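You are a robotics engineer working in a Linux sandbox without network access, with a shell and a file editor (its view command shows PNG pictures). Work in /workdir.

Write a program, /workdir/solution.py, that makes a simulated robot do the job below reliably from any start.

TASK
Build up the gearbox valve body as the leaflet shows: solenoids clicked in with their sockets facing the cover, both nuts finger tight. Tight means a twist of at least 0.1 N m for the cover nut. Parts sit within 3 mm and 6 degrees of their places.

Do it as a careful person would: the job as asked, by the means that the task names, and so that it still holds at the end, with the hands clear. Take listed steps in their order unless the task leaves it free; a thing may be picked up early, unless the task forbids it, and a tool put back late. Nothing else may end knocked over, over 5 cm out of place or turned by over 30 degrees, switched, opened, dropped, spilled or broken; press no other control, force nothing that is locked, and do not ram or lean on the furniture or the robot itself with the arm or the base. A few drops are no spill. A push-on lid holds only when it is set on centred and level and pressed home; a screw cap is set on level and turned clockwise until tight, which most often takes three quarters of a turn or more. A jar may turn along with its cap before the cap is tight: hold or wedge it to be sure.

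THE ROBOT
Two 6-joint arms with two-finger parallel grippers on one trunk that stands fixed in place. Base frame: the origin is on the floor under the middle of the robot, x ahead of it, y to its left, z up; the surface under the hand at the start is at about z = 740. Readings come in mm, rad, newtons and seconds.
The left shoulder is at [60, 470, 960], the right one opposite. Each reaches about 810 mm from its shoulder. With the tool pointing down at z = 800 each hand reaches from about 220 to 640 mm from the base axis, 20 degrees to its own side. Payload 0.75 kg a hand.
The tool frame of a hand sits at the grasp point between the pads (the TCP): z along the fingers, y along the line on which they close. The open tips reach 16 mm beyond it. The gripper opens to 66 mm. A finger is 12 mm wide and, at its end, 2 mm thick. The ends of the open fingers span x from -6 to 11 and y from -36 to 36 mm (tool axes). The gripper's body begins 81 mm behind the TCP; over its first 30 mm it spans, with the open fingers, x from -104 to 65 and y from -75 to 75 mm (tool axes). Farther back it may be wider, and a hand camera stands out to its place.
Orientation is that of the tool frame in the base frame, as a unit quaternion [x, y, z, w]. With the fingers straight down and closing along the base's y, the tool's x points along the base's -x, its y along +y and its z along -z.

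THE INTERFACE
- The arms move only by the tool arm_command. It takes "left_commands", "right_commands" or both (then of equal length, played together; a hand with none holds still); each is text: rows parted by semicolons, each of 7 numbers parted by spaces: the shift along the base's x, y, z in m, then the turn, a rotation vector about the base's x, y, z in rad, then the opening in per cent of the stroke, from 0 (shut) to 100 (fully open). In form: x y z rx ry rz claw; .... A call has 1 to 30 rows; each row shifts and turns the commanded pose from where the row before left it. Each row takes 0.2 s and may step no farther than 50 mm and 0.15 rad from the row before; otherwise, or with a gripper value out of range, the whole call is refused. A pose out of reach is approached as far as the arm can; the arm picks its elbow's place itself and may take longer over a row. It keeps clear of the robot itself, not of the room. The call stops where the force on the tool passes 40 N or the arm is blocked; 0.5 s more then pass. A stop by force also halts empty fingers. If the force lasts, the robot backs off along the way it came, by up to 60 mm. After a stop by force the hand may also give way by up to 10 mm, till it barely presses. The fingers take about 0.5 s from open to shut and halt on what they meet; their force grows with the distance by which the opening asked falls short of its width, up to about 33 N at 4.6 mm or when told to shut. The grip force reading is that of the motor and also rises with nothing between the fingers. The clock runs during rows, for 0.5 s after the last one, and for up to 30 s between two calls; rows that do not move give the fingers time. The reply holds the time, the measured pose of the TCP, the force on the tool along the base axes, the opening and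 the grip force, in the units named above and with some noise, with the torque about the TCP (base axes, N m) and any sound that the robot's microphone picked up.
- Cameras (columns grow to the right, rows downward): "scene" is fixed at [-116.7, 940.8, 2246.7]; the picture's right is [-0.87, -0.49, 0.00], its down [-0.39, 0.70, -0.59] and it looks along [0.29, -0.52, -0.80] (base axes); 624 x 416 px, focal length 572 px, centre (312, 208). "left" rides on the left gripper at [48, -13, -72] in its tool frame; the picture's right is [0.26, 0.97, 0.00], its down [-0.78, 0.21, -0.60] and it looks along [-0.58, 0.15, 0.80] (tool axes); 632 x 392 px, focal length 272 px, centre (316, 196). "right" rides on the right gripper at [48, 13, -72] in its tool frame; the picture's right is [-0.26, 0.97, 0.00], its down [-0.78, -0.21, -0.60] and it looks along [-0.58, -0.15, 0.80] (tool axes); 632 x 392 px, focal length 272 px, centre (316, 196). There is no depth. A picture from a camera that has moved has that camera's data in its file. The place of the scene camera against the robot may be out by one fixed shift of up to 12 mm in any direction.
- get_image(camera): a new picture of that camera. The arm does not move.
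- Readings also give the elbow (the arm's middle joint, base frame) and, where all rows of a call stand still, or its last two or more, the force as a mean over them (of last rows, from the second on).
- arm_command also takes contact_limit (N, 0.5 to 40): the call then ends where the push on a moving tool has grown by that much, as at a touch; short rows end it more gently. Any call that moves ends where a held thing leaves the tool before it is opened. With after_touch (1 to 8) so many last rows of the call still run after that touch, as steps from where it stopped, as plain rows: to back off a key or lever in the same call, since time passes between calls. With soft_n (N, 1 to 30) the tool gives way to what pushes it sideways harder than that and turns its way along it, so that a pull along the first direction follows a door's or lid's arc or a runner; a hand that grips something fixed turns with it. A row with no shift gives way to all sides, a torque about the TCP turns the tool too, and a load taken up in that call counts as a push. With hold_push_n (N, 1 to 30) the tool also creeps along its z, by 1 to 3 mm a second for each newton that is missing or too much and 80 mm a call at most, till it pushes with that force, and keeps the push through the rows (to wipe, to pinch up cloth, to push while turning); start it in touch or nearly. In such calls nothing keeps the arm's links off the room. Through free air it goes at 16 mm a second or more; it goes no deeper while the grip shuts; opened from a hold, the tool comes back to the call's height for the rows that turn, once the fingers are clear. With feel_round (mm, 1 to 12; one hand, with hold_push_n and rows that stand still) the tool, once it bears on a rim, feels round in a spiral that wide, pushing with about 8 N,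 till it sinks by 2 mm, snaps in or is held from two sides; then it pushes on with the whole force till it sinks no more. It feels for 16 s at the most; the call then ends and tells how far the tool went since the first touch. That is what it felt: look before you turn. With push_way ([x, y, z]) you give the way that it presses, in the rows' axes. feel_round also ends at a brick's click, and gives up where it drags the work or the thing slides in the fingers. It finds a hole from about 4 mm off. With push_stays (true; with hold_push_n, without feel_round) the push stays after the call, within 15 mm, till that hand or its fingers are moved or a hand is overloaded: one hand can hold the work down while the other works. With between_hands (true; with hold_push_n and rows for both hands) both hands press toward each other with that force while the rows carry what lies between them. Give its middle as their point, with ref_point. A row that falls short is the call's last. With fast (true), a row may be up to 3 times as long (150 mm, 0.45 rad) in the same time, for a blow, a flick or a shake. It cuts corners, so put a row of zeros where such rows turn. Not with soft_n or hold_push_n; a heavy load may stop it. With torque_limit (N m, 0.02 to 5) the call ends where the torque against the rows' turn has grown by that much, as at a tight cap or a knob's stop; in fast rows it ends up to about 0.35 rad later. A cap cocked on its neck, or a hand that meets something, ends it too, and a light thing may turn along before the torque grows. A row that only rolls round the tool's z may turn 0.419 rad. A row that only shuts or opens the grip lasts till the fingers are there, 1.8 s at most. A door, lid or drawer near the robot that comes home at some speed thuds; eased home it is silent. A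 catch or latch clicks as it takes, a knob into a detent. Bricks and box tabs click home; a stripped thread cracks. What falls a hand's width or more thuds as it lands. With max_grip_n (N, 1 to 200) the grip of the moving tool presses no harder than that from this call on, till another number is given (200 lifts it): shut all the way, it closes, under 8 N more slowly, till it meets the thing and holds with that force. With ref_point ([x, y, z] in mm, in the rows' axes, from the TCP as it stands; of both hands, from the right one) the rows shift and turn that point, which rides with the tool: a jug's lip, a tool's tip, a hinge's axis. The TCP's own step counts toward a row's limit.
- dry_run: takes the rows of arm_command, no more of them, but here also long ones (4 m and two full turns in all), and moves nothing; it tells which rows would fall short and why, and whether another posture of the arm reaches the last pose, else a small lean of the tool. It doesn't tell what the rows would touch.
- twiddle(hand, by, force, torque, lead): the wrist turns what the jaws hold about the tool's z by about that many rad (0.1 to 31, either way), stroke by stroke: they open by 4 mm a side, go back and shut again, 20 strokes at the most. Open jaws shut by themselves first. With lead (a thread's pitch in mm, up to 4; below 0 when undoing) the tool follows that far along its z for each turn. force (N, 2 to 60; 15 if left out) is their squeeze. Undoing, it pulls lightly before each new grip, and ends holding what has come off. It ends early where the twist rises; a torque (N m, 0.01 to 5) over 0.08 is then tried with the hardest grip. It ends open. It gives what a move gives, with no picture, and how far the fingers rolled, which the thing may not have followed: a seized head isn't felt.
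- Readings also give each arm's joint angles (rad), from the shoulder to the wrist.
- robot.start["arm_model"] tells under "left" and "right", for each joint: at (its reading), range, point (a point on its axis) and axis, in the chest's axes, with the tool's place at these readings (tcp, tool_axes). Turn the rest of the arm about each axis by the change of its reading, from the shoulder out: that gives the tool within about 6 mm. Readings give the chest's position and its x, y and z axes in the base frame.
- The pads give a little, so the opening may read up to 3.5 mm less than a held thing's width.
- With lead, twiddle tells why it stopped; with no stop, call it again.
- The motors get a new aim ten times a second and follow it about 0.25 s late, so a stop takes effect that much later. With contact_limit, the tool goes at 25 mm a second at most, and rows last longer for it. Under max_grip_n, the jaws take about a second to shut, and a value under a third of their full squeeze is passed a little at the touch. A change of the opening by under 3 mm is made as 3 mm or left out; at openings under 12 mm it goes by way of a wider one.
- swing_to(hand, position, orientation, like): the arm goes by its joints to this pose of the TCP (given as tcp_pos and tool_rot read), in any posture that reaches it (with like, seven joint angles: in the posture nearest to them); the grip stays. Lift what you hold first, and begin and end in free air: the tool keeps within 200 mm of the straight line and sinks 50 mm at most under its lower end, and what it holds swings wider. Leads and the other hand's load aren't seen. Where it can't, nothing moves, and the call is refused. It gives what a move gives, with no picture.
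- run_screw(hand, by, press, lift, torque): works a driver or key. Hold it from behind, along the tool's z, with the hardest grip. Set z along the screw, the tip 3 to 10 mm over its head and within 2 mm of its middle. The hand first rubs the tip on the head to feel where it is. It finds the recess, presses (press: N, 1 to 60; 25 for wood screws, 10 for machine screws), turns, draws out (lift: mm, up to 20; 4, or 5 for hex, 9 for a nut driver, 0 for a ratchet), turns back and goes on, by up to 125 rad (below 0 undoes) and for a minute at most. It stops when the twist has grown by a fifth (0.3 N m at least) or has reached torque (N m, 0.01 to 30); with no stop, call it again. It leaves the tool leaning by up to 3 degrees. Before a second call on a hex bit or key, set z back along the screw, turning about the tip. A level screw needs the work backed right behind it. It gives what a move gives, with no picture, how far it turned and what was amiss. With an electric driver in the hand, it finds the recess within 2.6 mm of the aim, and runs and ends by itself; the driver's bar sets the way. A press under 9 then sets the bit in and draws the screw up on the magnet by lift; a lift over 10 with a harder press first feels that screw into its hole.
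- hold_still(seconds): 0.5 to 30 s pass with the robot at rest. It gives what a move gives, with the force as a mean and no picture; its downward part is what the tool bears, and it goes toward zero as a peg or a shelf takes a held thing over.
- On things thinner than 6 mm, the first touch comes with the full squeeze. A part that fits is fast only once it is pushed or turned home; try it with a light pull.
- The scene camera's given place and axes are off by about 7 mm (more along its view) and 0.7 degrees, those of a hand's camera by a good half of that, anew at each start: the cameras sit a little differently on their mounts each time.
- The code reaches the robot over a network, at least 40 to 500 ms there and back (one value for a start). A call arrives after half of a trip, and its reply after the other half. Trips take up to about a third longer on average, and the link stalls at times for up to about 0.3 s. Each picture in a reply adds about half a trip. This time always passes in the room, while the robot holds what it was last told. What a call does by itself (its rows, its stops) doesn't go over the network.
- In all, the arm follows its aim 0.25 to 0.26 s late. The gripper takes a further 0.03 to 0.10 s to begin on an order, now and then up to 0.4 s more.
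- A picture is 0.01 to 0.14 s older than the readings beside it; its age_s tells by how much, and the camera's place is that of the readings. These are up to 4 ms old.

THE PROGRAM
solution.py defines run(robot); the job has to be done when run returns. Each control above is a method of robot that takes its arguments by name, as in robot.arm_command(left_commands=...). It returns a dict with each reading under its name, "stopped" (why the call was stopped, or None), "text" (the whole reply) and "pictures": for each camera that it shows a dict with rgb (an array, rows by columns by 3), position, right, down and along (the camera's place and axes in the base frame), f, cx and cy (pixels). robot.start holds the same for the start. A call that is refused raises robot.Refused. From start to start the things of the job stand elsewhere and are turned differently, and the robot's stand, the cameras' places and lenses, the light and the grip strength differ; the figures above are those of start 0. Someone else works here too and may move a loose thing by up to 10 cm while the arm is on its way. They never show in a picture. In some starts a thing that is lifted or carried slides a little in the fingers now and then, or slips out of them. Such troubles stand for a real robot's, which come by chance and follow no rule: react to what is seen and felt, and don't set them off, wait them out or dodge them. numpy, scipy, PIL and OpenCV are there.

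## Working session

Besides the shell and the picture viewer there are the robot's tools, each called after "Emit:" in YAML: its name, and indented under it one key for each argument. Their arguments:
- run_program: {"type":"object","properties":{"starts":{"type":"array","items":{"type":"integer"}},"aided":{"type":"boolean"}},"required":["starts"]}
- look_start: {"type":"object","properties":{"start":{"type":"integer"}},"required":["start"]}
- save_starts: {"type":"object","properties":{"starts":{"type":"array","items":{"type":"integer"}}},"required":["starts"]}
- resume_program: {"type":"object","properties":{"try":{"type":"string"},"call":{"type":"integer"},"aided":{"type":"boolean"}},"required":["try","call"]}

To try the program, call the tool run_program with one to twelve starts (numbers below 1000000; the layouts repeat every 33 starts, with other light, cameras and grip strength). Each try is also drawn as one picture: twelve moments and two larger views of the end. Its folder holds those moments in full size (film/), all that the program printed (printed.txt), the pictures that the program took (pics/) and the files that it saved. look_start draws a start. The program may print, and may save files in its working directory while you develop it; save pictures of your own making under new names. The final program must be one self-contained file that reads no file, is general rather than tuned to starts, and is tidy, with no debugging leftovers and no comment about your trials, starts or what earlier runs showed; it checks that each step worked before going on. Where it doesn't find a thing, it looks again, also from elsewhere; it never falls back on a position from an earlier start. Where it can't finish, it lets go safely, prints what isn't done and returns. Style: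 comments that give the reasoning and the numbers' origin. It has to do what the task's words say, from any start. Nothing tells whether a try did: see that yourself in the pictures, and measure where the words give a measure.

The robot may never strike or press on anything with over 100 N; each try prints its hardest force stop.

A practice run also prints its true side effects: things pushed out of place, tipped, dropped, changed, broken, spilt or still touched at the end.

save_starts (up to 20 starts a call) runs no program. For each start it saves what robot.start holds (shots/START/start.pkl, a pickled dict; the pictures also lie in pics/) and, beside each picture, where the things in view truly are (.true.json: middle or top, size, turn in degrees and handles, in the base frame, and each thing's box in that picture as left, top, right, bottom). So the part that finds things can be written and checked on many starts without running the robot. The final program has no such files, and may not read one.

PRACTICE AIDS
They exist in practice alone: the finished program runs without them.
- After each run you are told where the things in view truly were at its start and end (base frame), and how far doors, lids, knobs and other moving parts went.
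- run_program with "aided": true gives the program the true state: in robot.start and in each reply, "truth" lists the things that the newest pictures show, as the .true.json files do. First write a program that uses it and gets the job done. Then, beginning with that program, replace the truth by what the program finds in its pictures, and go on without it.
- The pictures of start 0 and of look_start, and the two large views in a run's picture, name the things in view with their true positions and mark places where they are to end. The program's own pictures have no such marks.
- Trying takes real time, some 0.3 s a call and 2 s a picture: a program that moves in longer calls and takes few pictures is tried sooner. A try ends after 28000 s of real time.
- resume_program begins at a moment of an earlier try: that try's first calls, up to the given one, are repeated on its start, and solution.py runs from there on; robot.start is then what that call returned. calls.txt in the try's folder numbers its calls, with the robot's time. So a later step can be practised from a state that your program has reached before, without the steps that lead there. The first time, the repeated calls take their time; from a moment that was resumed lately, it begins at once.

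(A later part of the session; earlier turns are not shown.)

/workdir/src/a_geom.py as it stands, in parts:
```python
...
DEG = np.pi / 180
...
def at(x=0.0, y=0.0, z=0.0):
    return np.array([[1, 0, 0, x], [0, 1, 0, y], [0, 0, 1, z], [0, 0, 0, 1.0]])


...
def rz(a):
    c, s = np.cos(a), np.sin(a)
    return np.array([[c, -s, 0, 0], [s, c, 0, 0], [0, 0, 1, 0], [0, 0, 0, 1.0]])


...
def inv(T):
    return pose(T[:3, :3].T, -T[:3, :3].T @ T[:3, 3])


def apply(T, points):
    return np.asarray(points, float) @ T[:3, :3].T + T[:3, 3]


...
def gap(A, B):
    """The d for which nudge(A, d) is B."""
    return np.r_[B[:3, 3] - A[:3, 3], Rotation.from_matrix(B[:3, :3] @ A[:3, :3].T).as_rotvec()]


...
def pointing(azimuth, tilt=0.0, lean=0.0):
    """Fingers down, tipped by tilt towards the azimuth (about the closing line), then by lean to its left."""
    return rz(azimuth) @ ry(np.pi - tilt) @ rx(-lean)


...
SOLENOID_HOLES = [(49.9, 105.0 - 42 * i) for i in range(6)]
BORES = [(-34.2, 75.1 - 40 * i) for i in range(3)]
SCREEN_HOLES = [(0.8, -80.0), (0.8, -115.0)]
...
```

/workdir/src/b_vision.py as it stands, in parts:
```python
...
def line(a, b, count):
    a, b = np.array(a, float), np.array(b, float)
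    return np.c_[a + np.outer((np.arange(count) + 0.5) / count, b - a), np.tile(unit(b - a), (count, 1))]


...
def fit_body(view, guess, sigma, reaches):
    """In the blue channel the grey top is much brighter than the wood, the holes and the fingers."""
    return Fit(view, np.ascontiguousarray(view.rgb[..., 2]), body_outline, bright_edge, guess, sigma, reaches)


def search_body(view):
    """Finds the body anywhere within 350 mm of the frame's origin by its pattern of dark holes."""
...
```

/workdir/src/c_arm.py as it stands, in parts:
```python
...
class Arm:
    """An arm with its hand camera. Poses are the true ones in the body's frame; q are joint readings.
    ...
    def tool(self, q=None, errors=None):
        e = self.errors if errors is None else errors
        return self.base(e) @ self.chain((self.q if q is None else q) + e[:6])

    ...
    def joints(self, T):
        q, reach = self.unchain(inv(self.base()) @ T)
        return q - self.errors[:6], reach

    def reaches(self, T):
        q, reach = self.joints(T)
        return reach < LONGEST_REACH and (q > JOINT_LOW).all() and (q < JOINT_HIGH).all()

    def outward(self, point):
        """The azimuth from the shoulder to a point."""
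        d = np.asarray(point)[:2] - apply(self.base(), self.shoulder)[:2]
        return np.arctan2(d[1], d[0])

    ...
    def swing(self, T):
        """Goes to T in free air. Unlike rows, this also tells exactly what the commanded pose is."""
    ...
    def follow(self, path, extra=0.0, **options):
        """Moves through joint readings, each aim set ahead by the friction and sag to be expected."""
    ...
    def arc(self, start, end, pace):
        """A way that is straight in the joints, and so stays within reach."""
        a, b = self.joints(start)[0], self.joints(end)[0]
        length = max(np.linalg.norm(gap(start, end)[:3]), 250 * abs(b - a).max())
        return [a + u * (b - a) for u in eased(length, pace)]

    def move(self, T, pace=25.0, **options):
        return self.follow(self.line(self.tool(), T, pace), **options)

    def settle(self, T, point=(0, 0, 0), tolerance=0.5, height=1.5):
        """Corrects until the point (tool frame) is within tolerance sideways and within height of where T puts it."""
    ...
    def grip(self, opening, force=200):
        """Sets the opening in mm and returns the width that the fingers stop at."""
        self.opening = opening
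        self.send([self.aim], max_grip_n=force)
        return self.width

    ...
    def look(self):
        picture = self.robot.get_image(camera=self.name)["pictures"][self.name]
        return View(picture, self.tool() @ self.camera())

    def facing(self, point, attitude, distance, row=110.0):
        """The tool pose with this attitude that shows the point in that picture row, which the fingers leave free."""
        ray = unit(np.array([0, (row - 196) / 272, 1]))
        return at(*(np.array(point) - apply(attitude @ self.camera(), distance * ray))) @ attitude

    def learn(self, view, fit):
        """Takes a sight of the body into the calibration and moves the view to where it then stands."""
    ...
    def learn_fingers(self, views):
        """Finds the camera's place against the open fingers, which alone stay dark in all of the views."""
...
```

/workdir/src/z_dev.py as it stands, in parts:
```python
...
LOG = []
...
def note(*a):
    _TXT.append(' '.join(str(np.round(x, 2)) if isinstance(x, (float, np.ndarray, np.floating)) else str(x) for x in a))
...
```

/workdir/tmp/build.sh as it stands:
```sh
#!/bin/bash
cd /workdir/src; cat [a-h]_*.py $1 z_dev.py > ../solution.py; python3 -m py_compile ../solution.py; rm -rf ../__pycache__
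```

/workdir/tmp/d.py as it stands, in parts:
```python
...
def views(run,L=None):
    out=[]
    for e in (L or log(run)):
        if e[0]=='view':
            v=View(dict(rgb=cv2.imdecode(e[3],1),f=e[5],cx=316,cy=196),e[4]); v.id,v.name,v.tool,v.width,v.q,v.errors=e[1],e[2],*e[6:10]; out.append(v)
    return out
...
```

View /workdir/tmp/a.png

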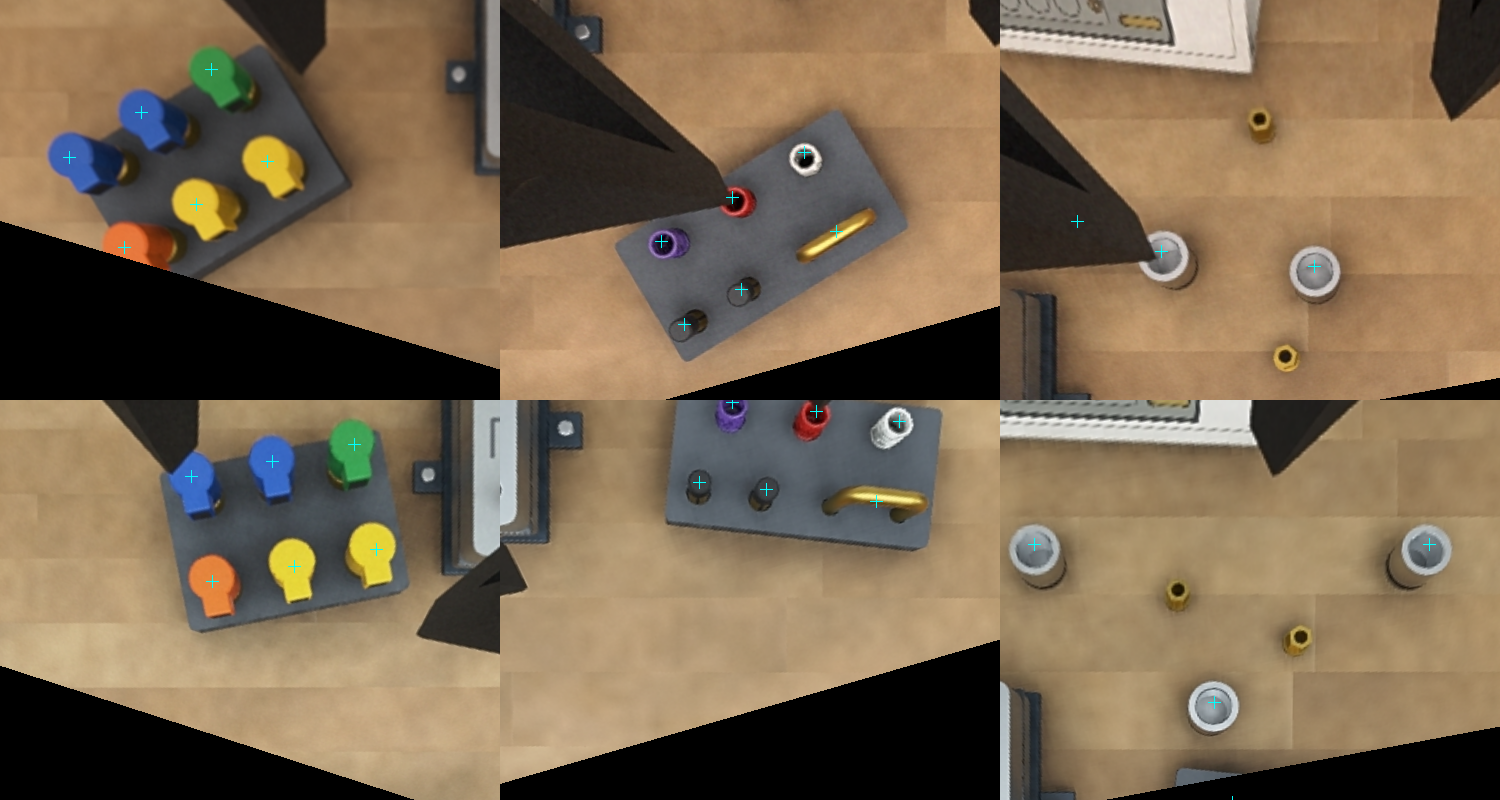

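```bash
cd /workdir/src; cat > xc.py <<'EOF'

def calibrate(arm):
    s = -arm.side
    arm.swing(arm.facing((0, 30 * s, 0), pointing(arm.outward((0, 0))), 300, 130))
    view = arm.look(); fit = search_body(view)
    arm.learn(view, fit); views = [view]
    for (x, y), turn, tilt, lean, dist in (((0, 40), 60, 0, 0, 210), ((0, 50), 0, 0, 22, 200), ((0, 60), 0, -20, 0, 220), ((0, 40), -60, 0, 0, 210),
                                     ((0, 50), 0, 0, -22, 200), ((0, 0), 0, 25, 0, 190), ((0, 70), 20, 0, 0, 160)):
        for back in range(0, 200, 20):
            p = np.array([x, y * s, 0.]); az = arm.outward(p); p[:2] -= back * np.array([np.cos(az), np.sin(az)])
            T = arm.facing(p, pointing(az, tilt * DEG, lean * DEG) @ rz(turn * DEG * s), dist)
            if arm.reaches(T): break
        arm.follow(arm.arc(arm.tool(), T, 40))
        view = arm.look(); views.append(view)
        fit = fit_body(view, np.eye(4), [20] * 3 + [.1] * 3, (16, 12, 8, 5, 3, 2))
        if fit.share < .6: fit = search_body(view)
        if fit.hits > 100: arm.learn(view, fit)
        if len(views) == 5: arm.learn_fingers(views)
    note(arm.name, arm.errors * ([1e3] * 6 + [1] * 3 + [1e3] * 3 + [1] * 3 + [1e3]))
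def park(a): a.follow(a.arc(a.tool(), at(-170, -a.side * 400 - 30, 210) @ pointing(0), 40))
def setup(robot):
    arms = [Arm(robot, 'left'), Arm(robot, 'right')]
    for a in arms[::-1]: a.swing(at(-170, -a.side * 400 - 30, 210) @ pointing(0))
    for a in arms:
        if a.name == 'right': a.errors[12:] = arms[0].errors[12:]
        calibrate(a); park(a)
    return arms
def go(a, T, high=110):
    A = a.tool(); A2 = at(z=max(0, high - A[2, 3])) @ A; T2 = at(z=max(0, high - T[2, 3])) @ T
    while not a.reaches(T2) and T2[2, 3] > T[2, 3] + 5: T2 = at(z=-5) @ T2
    a.follow(a.line(A, A2, 25) + a.arc(A2, T2, 30) + a.line(T2, T, 20))
def F(a): return np.array(a.reply[a.name + '_wrist_force'])
def pick(a, P, psi, tilt, gp, w, tag, force=200):
    T = P @ pointing(psi, tilt * DEG) @ at(-gp[0], 0, -gp[1]); a.opening = min(66, w + 12)
    go(a, at(z=45) @ T); note(tag, 'pre', a.look().id)
    a.move(at(z=22) @ T, 12); a.settle(at(z=22) @ T, tolerance=1); note(tag, 'pre2', a.look().id)
    a.move(T, 8); note('  at', gap(a.tool(), T)[:3], F(a), a.look().id)
    note('  width', a.grip(0, force), a.reply[a.name + '_gripper_force'], gap(a.tool(), T)[:3], a.look().id)
    G = inv(a.tool()) @ P; G[1, 3] = 0
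    a.move(at(z=45) @ a.tool(), 8); note('  lifted', a.width, F(a), a.look().id)
    return G
def show(a, b, G):
    T = at(-170, -60, 120) @ pointing(-a.side * -1.0) ; go(a, T, 130)
    p = apply(a.tool() @ G, (0, 0, -20))
    for d in (0,):
        V = b.facing(p, pointing(b.outward(p), 60 * DEG), 170, 90); b.follow(b.arc(b.tool(), V, 40)); note('  side', b.look().id, (a.tool() @ G)[:3, 3]); LOG.append(('held', a.tool() @ G))
    park(b)
def feel(a, T, depth, step=1.5, limit=14):
    for d in np.arange(step, depth, step):
        U = at(z=-d) @ T; ok = a.follow([a.joints(U)[0]]); e = gap(U, a.tool())
        note('    d', d, 'got', d - e[2], e[:2], F(a), a.width)
        if e[2] > limit or not ok: break
def drop(a, w):
    a.grip(w); note('  released', a.look().id); a.move(at(z=45) @ a.tool(), 10); note('  after', a.look().id)
EOF
cat > x2.py <<'EOF'
def run(robot):
    L, R = setup(robot)
    W = lambda x, y, z: at(x - 489, y - 80, z - 790)
    yaw = 31 * DEG
    # solenoid (green)
    P = W(468, 383, 814) @ rz(yaw) @ at(2.5, 0, 0)
    G = pick(L, P @ at(z=-9), 0, 0, (2.5, 7), 28, 'solenoid') @ at(z=9)
    show(L, R, G)
    T = at(*SOLENOID_HOLES[0], 66 + 5) @ inv(G); go(L, T, 130); L.settle(T, tolerance=.8); note('hover', L.look().id)
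    feel(L, T, 60); drop(L, 40); park(L)
    # screen
    P = W(326, -185, 786)
    G = pick(R, P @ at(z=-7), 31 * DEG, 0, (2.5, 9), 14, 'screen') @ at(z=7)
    show(R, L, G)
    T = at(*SCREEN_HOLES[1], 40 + 5) @ inv(G); go(R, T, 100); R.settle(T, tolerance=.8); note('hover', R.look().id)
    feel(R, T, 45, limit=8); drop(R, 26)
    # pipe
    P = W(361, -242, 799) @ rz(yaw)
    G = pick(R, P @ at(z=-7), -np.pi / 2 + np.pi, 0, (2.5, 7), 10, 'pipe') @ at(z=7)
    show(R, L, G)
    T = at(-49.2, -98, 53 + 5) @ inv(G); go(R, T, 100); R.settle(T, tolerance=.8); note('hover', R.look().id)
    feel(R, T, 45, limit=10); drop(R, 26)
    # piston
    P = W(580, -229, 764)
    G = pick(R, P @ at(z=-5), .9, 25, (4, 11), 30, 'piston') @ at(z=5)
    show(R, L, G)
    T = at(*BORES[2], 24 + 5) @ rz(.1) @ inv(G); go(R, T, 90); R.settle(T, tolerance=.8); note('hover', R.look().id, R.reaches(T))
    feel(R, T, 35, limit=8); drop(R, 42)
    # spring
    P = W(355, -137, 778)
    G = pick(R, P @ at(z=-6), 1.0, 25, (4, 11), 18, 'spring') @ at(z=6)
    show(R, L, G)
    T = at(*BORES[2], 32 + 12) @ inv(G); go(R, T, 90); R.settle(T, tolerance=.8); note('hover', R.look().id)
    feel(R, T, 40, limit=6); drop(R, 30)
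    # nut
    P = W(525, -212, 753)
    G = pick(R, P @ at(z=-4), .5, 0, (1, 12), 17, 'nut') @ at(z=4)
    show(R, L, G); park(R)
    # cover
    P = W(609, 335, 768) @ rz(-14 * DEG)
    G = pick(L, P @ at(z=-12), -np.pi / 2, 0, (2.5, 7), 44, 'cover') @ at(z=12)
    show(L, R, G)
    T = at(*BORES[1], 28 + 48) @ inv(G); go(L, T, 110); L.settle(T, tolerance=.8); note('hover', L.look().id)
    feel(L, T, 60, limit=6); drop(L, 60)
EOF
/workdir/tmp/build.sh "xc.py x2.py"
```

```text
(no output)
```

Emit:
run_program:
  starts: [0]

```text
start 0: the program ran to its end; ended at 195 s after 149 calls; force stops 0; side effects: vb pipe is still touched; picture: runs/011_start0/film.png
truly, at the start (base frame, mm): accumulator piston middle [607.0, -87.0, 752.0], turned -97.0 degrees; coil spring middle [381.0, -180.0, 762.0], turned -59.0 degrees; accumulator piston middle [589.0, -137.0, 752.0], turned -99.0 degrees; coil spring middle [408.0, -223.0, 762.0], turned -59.0 degrees; accumulator piston middle [580.0, -229.0, 752.0], turned -61.0 degrees; coil spring middle [355.0, -137.0, 762.0], turned -59.0 degrees; oil screen middle [305.0, -151.0, 766.0], turned -59.0 degrees; oil screen middle [326.0, -185.0, 766.0], turned -59.0 degrees; feed pipe middle [361.0, -242.0, 772.0], turned -59.0 degrees; accumulator cover middle [609.0, 335.0, 755.0], turned -104.0 degrees; shift solenoid middle [415.0, 468.0, 781.0], turned -59.0 degrees; shift solenoid middle [442.0, 425.0, 781.0], turned -59.0 degrees; shift solenoid middle [468.0, 383.0, 781.0], turned -59.0 degrees; shift solenoid middle [361.0, 435.0, 781.0], turned -59.0 degrees; shift solenoid middle [387.0, 392.0, 781.0], turned -59.0 degrees; shift solenoid middle [413.0, 349.0, 781.0], turned -59.0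 degrees
truly, at the end (base frame, mm): accumulator piston middle [607.0, -87.0, 752.0], turned -97.0 degrees; accumulator piston middle [589.0, -137.0, 752.0], turned -99.0 degrees; accumulator piston middle [580.0, -229.0, 752.0], turned -61.0 degrees; oil screen middle [305.0, -152.0, 766.0], turned -59.0 degrees; oil screen middle [506.0, -23.0, 799.0], turned -62.0 degrees; feed pipe middle [319.0, 21.0, 881.0], turned -123.0 degrees; accumulator cover middle [609.0, 335.0, 755.0], turned -104.0 degrees; shift solenoid middle [415.0, 468.0, 781.0], turned -59.0 degrees; shift solenoid middle [442.0, 425.0, 781.0], turned -59.0 degrees; shift solenoid middle [538.0, 185.0, 803.0], turned -90.0 degrees; shift solenoid middle [361.0, 435.0, 781.0], turned -59.0 degrees; shift solenoid middle [387.0, 392.0, 781.0], turned -59.0 degrees; shift solenoid middle [413.0, 349.0, 781.0], turned -59.0 degrees; cover nut middle [679.0, -193.0, 746.0], turned -109.0 degrees; spring holder middle [360.0, -194.0, 749.0], turned -59.0 degrees; solenoid holder middle [418.0, 411.0, 755.0], turned -59.0 degrees
s, **options)
           ~~~~~~~~~^^^^^^^^^^^^^^^^^
  File "solution.py", line 391, in send
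    self.read(self.robot.arm_command(**{self.name + "_commands": text}, **options))
              ~~~~~~~~~~~~~~~~~~~~~~^^^^^^^^^^^^^^^^^^^^^^^^^^^^^^^^^^^^^^^^^^^^^^
  File "solution.py", line 594, in call
    r = f(**kw); s.n += 1; s.t = r.get('t', s.t)
           ~~~~~~~~~~~~^^
Refused: row 1 steps farther than a row can; nothing moved
```

```bash
cd /workdir/runs; cat 011_start0/notes.txt | cut -c1-200
```

```text
left [  0.     4.38   3.68 -11.44 -30.64  16.42   0.46  -1.09  -0.05  -2.85  -0.99   5.89  -6.92 -52.57   1.32  -3.06]
right [ -0.    -0.13   3.21  44.24 -29.6   21.78   4.33   0.01  -8.86  -4.51   5.08  -6.78   0.36 -57.56  -0.47 -15.62]
solenoid pre 38
solenoid pre2 41
  at [ 0.48  0.52 -0.74] [0.  0.7 1.9] 43
  width 26.5 33.0 [0.59 1.   0.07] 45
  lifted 26.5 [ 0.4  0.5 -5.4] 47
  side 51 [-171.6   -58.43  119.67]
hover 62
    d 1.5 got 3.55 [-0.38 -0.27] [-6.3  3.2 -0.5] 26.5
    d 3.0 got 4.0 [-0.09 -0.07] [ 9.2 -5.5 -0.9] 26.5
    d 4.5 got 4.1 [0.31 0.22] [-5.4  3.7  1. ] 26.5
    d 6.0 got 4.4 [0.81 0.23] [-1.4  0.5  1.1] 26.5
    d 7.5 got 4.9 [ 1.1  -0.07] [-0.7  1.7  2.2] 26.5
    d 9.0 got 8.99 [ 0.78 -0.15] [ 2.4 -1.   1. ] 26.5
    d 10.5 got 10.49 [ 0.77 -0.25] [-4.7  2.6 -1.6] 26.5
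    d 12.0 got 10.81 [ 0.87 -0.35] [-5.3  2.3 -1.4] 26.5
    d 13.5 got 14.58 [ 0.63 -0.14] [ 2.7 -2.5  0.8] 26.5
    d 15.0 got 15.52 [ 1.14 -0.34] [-5.6  3.7 -1.9] 26.5
    d 16.5 got 18.39 [ 0.81 -0.23] [10.8 -7.9 -2.5] 26.5
    d 18.0 got 18.3 [ 0.92 -0.33] [-5.4  3.1  0.4] 26.5
    d 19.5 got 20.21 [ 0.61 -0.63] [ 2.2 -2.2  0.9] 26.5
    d 21.0 got 22.7 [ 0.49 -0.22] [ 3.8 -2.7  2.5] 26.5
    d 22.5 got 23.01 [ 0.59 -0.32] [-1.   1.3  0.2] 26.5
    d 24.0 got 24.5 [ 0.47 -0.42] [ 1.9 -1.7  1.2] 26.5
    d 25.5 got 25.0 [ 0.67 -0.42] [-1.6 -0.2  4.7] 26.5
    d 27.0 got 25.0 [ 0.67 -0.42] [ 2.1 -1.4  5.8] 26.5
    d 28.5 got 25.66 [ 1.46 -0.52] [ 3.2 -2.9 11.7] 26.5
    d 30.0 got 25.56 [ 1.46 -0.52] [ 1.5 -0.2 13.5] 26.5
    d 31.5 got 25.57 [ 1.47 -0.51] [ 0.5 -0.2  9.9] 26.5
    d 33.0 got 25.56 [ 1.46 -0.52] [-0.1  0.5 11.4] 26.5
    d 34.5 got 25.56 [ 1.56 -0.52] [-0.1  1.2 12.9] 26.5
    d 36.0 got 25.66 [ 1.66 -0.62] [-2.4  0.6 16.5] 26.5
    d 37.5 got 25.76 [ 1.66 -0.62] [-2.7  1.  17.6] 26.5
    d 39.0 got 25.85 [ 1.96 -0.82] [-3.   1.7 19.8] 26.5
    d 40.5 got 25.74 [ 2.16 -0.72] [-5.7  3.9 18.3] 26.5
  released 91
  after 93
screen pre 96
screen pre2 101
  at [-0.36 -0.29 -1.19] [0.9 1.5 1.7] 103
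  width 12.6 33.3 [-0.36 -0.68 -0.79] 105
  lifted 12.6 [ 0.1 -0.9 -3.9] 107
  side 111 [-172.84  -62.9   116.54]
  #112 t=154.4 arm_command None ['left hand out of reach, approached as far as the arm can: row 6 (row 6: the arm would meet the other arm; short by 11.0 mm and 0.035 rad)']
  #113 t=155.4 arm_command None ['left hand out of reach, approached as far as the arm can: row 2 (row 2: joint 4 at its end (1 is at the shoulder); short by 12.0 mm and 0.07 rad)']
hover 122
    d 1.5 got 2.84 [-2.88 -6.86] [1.9 1.3 8.3] 12.6
    d 3.0 got 3.54 [-6.36 -5.  ] [-2.5 -2.6  5.1] 12.6
    d 4.5 got 3.54 [-6.03 -5.51] [-0.2 -0.3  5.7] 12.6
    d 6.0 got 3.32 [-5.86 -5.51] [-1.4 -1.2  7.2] 12.6
    d 7.5 got 3.2 [-2.75 -6.85] [ 0.6 -0.1 12.1] 12.6
    d 9.0 got 3.0 [-1.72 -6.88] [ 0.3  1.  12.2] 12.6
    d 10.5 got 3.07 [-1.51 -6.55] [-0.1  0.3 14.4] 12.6
    d 12.0 got 3.08 [-1.53 -6.56] [-1.1 -2.  16.1] 12.6
  released 132
  after 134
pipe pre 136
pipe pre2 141
  at [-0.97 -1.77 -0.6 ] [1.4 1.  1.5] 143
  width 8.5 33.1 [-1.79 -1.91 -0.24] 145
  lifted 8.5 [ 0.2 -0.2 -3.3] 147
Traceback (most recent call last):
  File "solution.py", line 609, in run
    try: _run(_Rec(robot))
         ~~~~^^^^^^^^^^^^^
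  File "solution.py", line 555, in run
    show(R, L, G)
    ~~~~^^^^^^^^^
  File "solution.py", line 527, in show
    V = b.facing(p, pointing(b.outward(p), 60 * DEG), 170, 90); b.follow(b.arc(b.tool(), V, 40)); note('  side', b.look().id, (a.tool() @ G)[:3, 3]); LOG.append(('held', a.tool() @ G))
                                                                ~~~~~~~~^^^^^^^^^^^^^^^^^^^^^^^^
  File "solution.py", line 405, in follow
    return self.send(aims, **options)
           ~~~~~~~~~^^^^^^^^^^^^^^^^^
  File "solution.py", line 391, in send
    self.read(self.robot.arm_command(**{self.name + "_commands": text}, **options))
              ~~~~~~~~~~~~~~~~~~~~~~^^^^^^^^^^^^^^^^^^^^^^^^^^^^^^^^^^^^^^^^^^^^^^
  File "solution.py", line 594, in call
    r = f(**kw); s.n += 1; s.t = r.get('t', s.t)
Refused: row 1 steps farther than a row can; nothing moved

cpu 2.78
```

```bash
cd /workdir; ls; ls src tmp runs; cat src/a_geom.py src/b_vision.py
```

```text
pics
runs
shots
solution.py
src
start0
tmp
runs:
004_start0
005_start0
006_start0
007_start0
007_start14
007_start18
007_start7
008_start0
008_start14
008_start7
009_start0
010_start0
010_start12
010_start18
011_start0

src:
a_geom.py
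b_vision.py
c_arm.py
x1.py
x2.py
xc.py
z_dev.py

tmp:
V.pkl
V2.pkl
V3.pkl
V4.pkl
V5.pkl
a.png
an1.py
an10.py
an11.py
an12.py
an13.py
an14.py
an15.py
an2.py
an3.py
an4.py
an5.py
an6.py
an7.py
an8.py
an9.py
b.png
ba.py
ba2.py
build.sh
c.png
d.py
det.py
ex.py
ex2.py
fing.pkl
g.py
kin.py
m.py
t1.py
t2.py
t3.py
v.py
vis.py
import itertools

import cv2
import numpy as np
from scipy.optimize import least_squares
from scipy.spatial.transform import Rotation

DEG = np.pi / 180
TABLE = -50.0  # the body's top lies 50 mm over the bench


class Trouble(Exception):
    """A step could not be done."""


# ---------------------------------------------------------------- poses (4 x 4 matrices)

def at(x=0.0, y=0.0, z=0.0):
    return np.array([[1, 0, 0, x], [0, 1, 0, y], [0, 0, 1, z], [0, 0, 0, 1.0]])


def rx(a):
    c, s = np.cos(a), np.sin(a)
    return np.array([[1, 0, 0, 0], [0, c, -s, 0], [0, s, c, 0], [0, 0, 0, 1.0]])


def ry(a):
    c, s = np.cos(a), np.sin(a)
    return np.array([[c, 0, s, 0], [0, 1, 0, 0], [-s, 0, c, 0], [0, 0, 0, 1.0]])


def rz(a):
    c, s = np.cos(a), np.sin(a)
    return np.array([[c, -s, 0, 0], [s, c, 0, 0], [0, 0, 1, 0], [0, 0, 0, 1.0]])


def pose(R, p):
    T = np.eye(4)
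    T[:3, :3], T[:3, 3] = R, p
    return T


def inv(T):
    return pose(T[:3, :3].T, -T[:3, :3].T @ T[:3, 3])


def apply(T, points):
    return np.asarray(points, float) @ T[:3, :3].T + T[:3, 3]


def nudge(T, d):
    """T shifted by d[:3] and turned about its own origin by the rotation vector d[3:]."""
    return pose(cv2.Rodrigues(np.array(d[3:], float))[0] @ T[:3, :3], T[:3, 3] + d[:3])


def gap(A, B):
    """The d for which nudge(A, d) is B."""
    return np.r_[B[:3, 3] - A[:3, 3], Rotation.from_matrix(B[:3, :3] @ A[:3, :3].T).as_rotvec()]


def heading(T):
    return np.arctan2(T[1, 0], T[0, 0])


def unit(v):
    return v / (np.linalg.norm(v, axis=-1, keepdims=True) + 1e-12)


def pointing(azimuth, tilt=0.0, lean=0.0):
    """Fingers down, tipped by tilt towards the azimuth (about the closing line), then by lean to its left."""
    return rz(azimuth) @ ry(np.pi - tilt) @ rx(-lean)


# ---------------------------------------------------------------- the valve body
# Measured by bundle adjustment on hand camera pictures. Rows are x, y; the radii are those of the chamfers' rims.

SOLENOID_HOLES = [(49.9, 105.0 - 42 * i) for i in range(6)]
BORES = [(-34.2, 75.1 - 40 * i) for i in range(3)]
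SCREEN_HOLES = [(0.8, -80.0), (0.8, -115.0)]
PIPE_HOLES = [(-49.2, -76.0), (-49.2, -120.0)]
HOLES = np.array([(*c, r) for cs, r in ((SOLENOID_HOLES, 8.95), (BORES, 16.05), (SCREEN_HOLES, 8.05), (PIPE_HOLES, 6.12))
                  for c in cs])
BODY_X, BODY_Y = (-69.3, 74.8), 135.15


# ---------------------------------------------------------------- fitting outlines to pictures

class View:
    """A picture together with the pose of its camera (x right, y down, z along)."""

    def __init__(self, picture, T):
        self.rgb, self.T, self.f = picture["rgb"].astype(np.float32), T, picture["f"]
        self.centre = np.array([picture["cx"], picture["cy"]]) - 0.5

    def project(self, points):
        d = (points - self.T[:3, 3]) @ self.T[:3, :3]
        return self.centre + self.f * d[..., :2] / np.maximum(d[..., 2:], 1.0)

    def plan(self, image, z, corner, size, step):
        """The image as seen from above, taken to lie at height z; rows run along x and columns along y."""
        x, y = np.meshgrid(*(c + np.arange(0, s, step) for c, s in zip(corner, size)), indexing="ij")
        return sample(image, self.project(np.stack([x, y, np.full_like(x, z)], -1)))


def sample(image, uv):
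    uv = uv.astype(np.float32)
    return cv2.remap(image, uv[..., 0], uv[..., 1], cv2.INTER_LINEAR, borderValue=(np.nan,) * 4)


def circle(x, y, z, radius, count):
    """Edge points as rows of place and direction. Outlines run anticlockwise, seen from above, round the darker side."""
    a = np.arange(count) * 2 * np.pi / count
    c, s, o = np.cos(a), np.sin(a), np.zeros(count)
    return np.stack([x + radius * c, y + radius * s, z + o, -s, c, o], 1)


def line(a, b, count):
    a, b = np.array(a, float), np.array(b, float)
    return np.c_[a + np.outer((np.arange(count) + 0.5) / count, b - a), np.tile(unit(b - a), (count, 1))]


def backwards(edges):
    return edges * [1, 1, 1, -1, -1, -1]


def edge_normals(view, T, edges):
    """Places of the edge points, their pixels, and the picture's normals towards the brighter side."""
    places = apply(T, edges[:, :3])
    uv = view.project(places)
    along = unit(view.project(places + 0.1 * edges[:, 3:] @ T[:3, :3].T) - uv)
    return places, uv, along[:, ::-1] * [-1, 1]


def find_edges(image, uv, normal, reach):
    """The offset of the best rising edge along each normal, to a fraction of a pixel; its slope; the level behind it."""
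    s = np.arange(-reach - 3, reach + 3.01, 0.5)
    rays = uv[:, None] + normal[:, None] * s[:, None]
    profile = sum(sample(image, rays + k * (normal[:, ::-1] * [1, -1])[:, None]) for k in (-1, 0, 1)) / 3
    slope, peaks = np.zeros_like(profile), np.zeros_like(profile)
    slope[:, 2:-2] = np.nan_to_num(profile[:, 4:] - profile[:, :-4] + profile[:, 3:-1] - profile[:, 1:-3]) / 3
    peaks[:, 1:-1] = slope[:, 1:-1] * (slope[:, 1:-1] >= np.maximum(slope[:, 2:], slope[:, :-2]))
    peaks[:, abs(s) > reach] = 0
    i, j = np.arange(len(uv)), np.clip((peaks * np.exp(-0.5 * (s / reach) ** 2)).argmax(1), 1, len(s) - 2)
    a, b, c = slope[i, j - 1], peaks[i, j], slope[i, j + 1]
    offset = s[j] + 0.25 * np.clip((a - c) / (a - 2 * b + c - 1e-9), -1, 1)
    return offset, b, np.nan_to_num(profile[i, np.minimum(j + 6, len(s) - 1)])


class Fit:
    """The pose T of a thing, from moving its outline onto the edges in a picture.

    outline(eye) gives the edge points that show from that place in the thing's frame, good(slope, level) tells
    which measured edges count, and sigma how far the pose may be off the guess (shifts and turns, as for nudge).
    hits is the number of points that end within a pixel of an edge, share their part of those in the picture.
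    """

    def __init__(self, view, image, outline, good, guess, sigma, reaches):
        prior = np.diag(1 / np.array(sigma, float) ** 2)
        self.T, self.cov, self.hits, self.share = guess, np.linalg.inv(prior), 0, 0.0
        for reach in reaches:
            edges = outline(apply(inv(self.T), view.T[:3, 3]))
            _, uv, normal = edge_normals(view, self.T, edges)
            offset, slope, level = find_edges(image, uv, normal, reach)
            shown = np.isfinite(sample(image, uv[None])[0])
            ok = good(slope, level) & shown
            if ok.sum() < 6:
                self.hits, self.share = 0, 0.0
                return
            target, normal = (uv + normal * offset[:, None])[ok], normal[ok]
            for _ in range(4):
                places = apply(self.T, edges[ok, :3])
                d = apply(inv(view.T), places)
                miss = ((target - view.project(places)) * normal).sum(1)
                g = (np.c_[normal, -(normal * d[:, :2]).sum(1) / d[:, 2]] * view.f / d[:, 2:]) @ view.T[:3, :3].T
                J = np.c_[g, np.cross(places - self.T[:3, 3], g)]
                # Neighbouring points share their errors, so each counts as if it were good to one pixel only.
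                weighted = J / (1 + (miss * 4 / reach) ** 2)[:, None]
                self.cov = np.linalg.inv(weighted.T @ J + prior)
                self.T = nudge(self.T, self.cov @ (weighted.T @ miss - prior @ gap(guess, self.T)))
            self.hits = int((abs(miss) < 1).sum())
            self.share = self.hits / shown.sum()


def body_lines():
    """The body's outline and its five printed Z-shaped channels, each 2.8 mm wide."""
    (x0, x1), y = BODY_X, BODY_Y
    edges = [line((x1, y - 12, 0), (x1, 12 - y, 0), 40), line((x0, 12 - y, 0), (x0, y - 12, 0), 40),
             line((x0 + 12, y, 0), (x1 - 12, y, 0), 24), line((x1 - 12, -y, 0), (x0 + 12, -y, 0), 24)]
    for (_, y), bend in zip(SOLENOID_HOLES, (20, 13, 6, 20, 13)):
        for a, b in (((29, y), (bend + 3, y)), ((bend, y + 3), (bend, y + 15)), ((bend - 3, y + 18), (-2, y + 18))):
            middle = line((*a, 0), (*b, 0), int(np.hypot(*np.subtract(a, b)) / 3))
            side = np.c_[1.39 * np.cross(middle[:, 3:], [0, 0, 1]), np.zeros((len(middle), 3))]
            edges += [middle + side, backwards(middle - side)]
    return np.vstack(edges)


BODY_LINES = body_lines()
BODY_RIMS = np.vstack([circle(x, y, 0, r, int(8 + 1.5 * r)) for x, y, r in HOLES])


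def body_outline(eye):
    """Only the near half of a hole's rim is sharp: the far half runs into the lit chamfer."""
    near = (unit(eye - BODY_RIMS[:, :3]) * np.cross(BODY_RIMS[:, 3:], [0, 0, 1])).sum(1) > -0.1
    return np.vstack([BODY_LINES, BODY_RIMS[near]])


def bright_edge(slope, level):
    ok = slope > 0.04 * level + 2
    return ok & (level > 0.7 * np.percentile(level[ok], 70)) if ok.any() else ok


def fit_body(view, guess, sigma, reaches):
    """In the blue channel the grey top is much brighter than the wood, the holes and the fingers."""
    return Fit(view, np.ascontiguousarray(view.rgb[..., 2]), body_outline, bright_edge, guess, sigma, reaches)


def search_body(view):
    """Finds the body anywhere within 350 mm of the frame's origin by its pattern of dark holes."""
    step, corner = 2.0, np.array([-350.0, -350.0])
    top = np.nan_to_num(np.log(view.plan(np.ascontiguousarray(view.rgb[..., 2]), 0, corner, (700, 700), step) + 25), nan=4.0)
    grid = np.stack(np.meshgrid(np.arange(-100, 101, step), np.arange(-160, 161, step), indexing="ij"), -1)
    guesses = []
    for yaw in np.arange(-21, 22, 3) * DEG:
        d = np.linalg.norm((grid @ rz(yaw)[:2, :2])[:, :, None] - HOLES[:, :2], axis=3) - HOLES[:, 2]
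        round_it, inside = (d > 1) & (d < 7), d < -1
        score = cv2.filter2D(top, -1, (round_it / round_it.sum((0, 1)) - inside / inside.sum((0, 1))).sum(2))
        best = np.unravel_index(score.argmax(), score.shape)
        guesses.append((score[best], at(*(corner + step * np.array(best))) @ rz(yaw)))
    guesses.sort(key=lambda g: -g[0])
    fits = [fit_body(view, T, [40] * 3 + [0.15] * 3, (12, 8, 6, 4, 3, 2)) for _, T in guesses[:4]]
    return max(fits, key=lambda fit: fit.hits)


def finger_edges():
    """The outline of the open fingers' last 25 mm (inner edge, tip, outer edge), fitted to hand camera pictures."""
    edges = []
    for side in (-1, 1):
        a, b, c = np.array([[-0.35, 33 * side, 16.3], [9.35, 33 * side, 16.3], [9.35, 35.5 * side, 16.3]])
        inner, outer = np.array([[-0.36, 0.10 * side, -1], [0.21, 0.42 * side, -1]])
        finger = np.vstack([line(a + 25 * inner, a + 3 * inner, 14), line(a + [1.5, 0, 0], b - [1.5, 0, 0], 10),
                            line(c + 4 * outer, c + 25 * outer, 14)])
        edges.append(finger if side < 0 else backwards(finger))
    return np.vstack(edges)


def fit_fingers(view, image):
    """The tool's pose in a view whose camera stands at its nominal place in the tool frame."""
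    edges = finger_edges()
    dim = np.log(image + 15)

    def contrast(T):
        _, uv, normal = edge_normals(view, T, edges)
        return np.nansum(np.minimum(sample(dim, (uv + 3 * normal)[None]) - sample(dim, (uv - 3 * normal)[None]), 0.4))

    guess = max((at(*d) for d in itertools.product(range(-10, 11, 2), range(-10, 11, 2), range(-12, 13, 4))), key=contrast)
    # The cameras' mounts are off by some millimetres but by less than half a degree.
    return Fit(view, image, lambda eye: edges, lambda slope, level: slope > 4, guess, [8] * 3 + [0.007] * 3, (8, 5, 3, 2))
```

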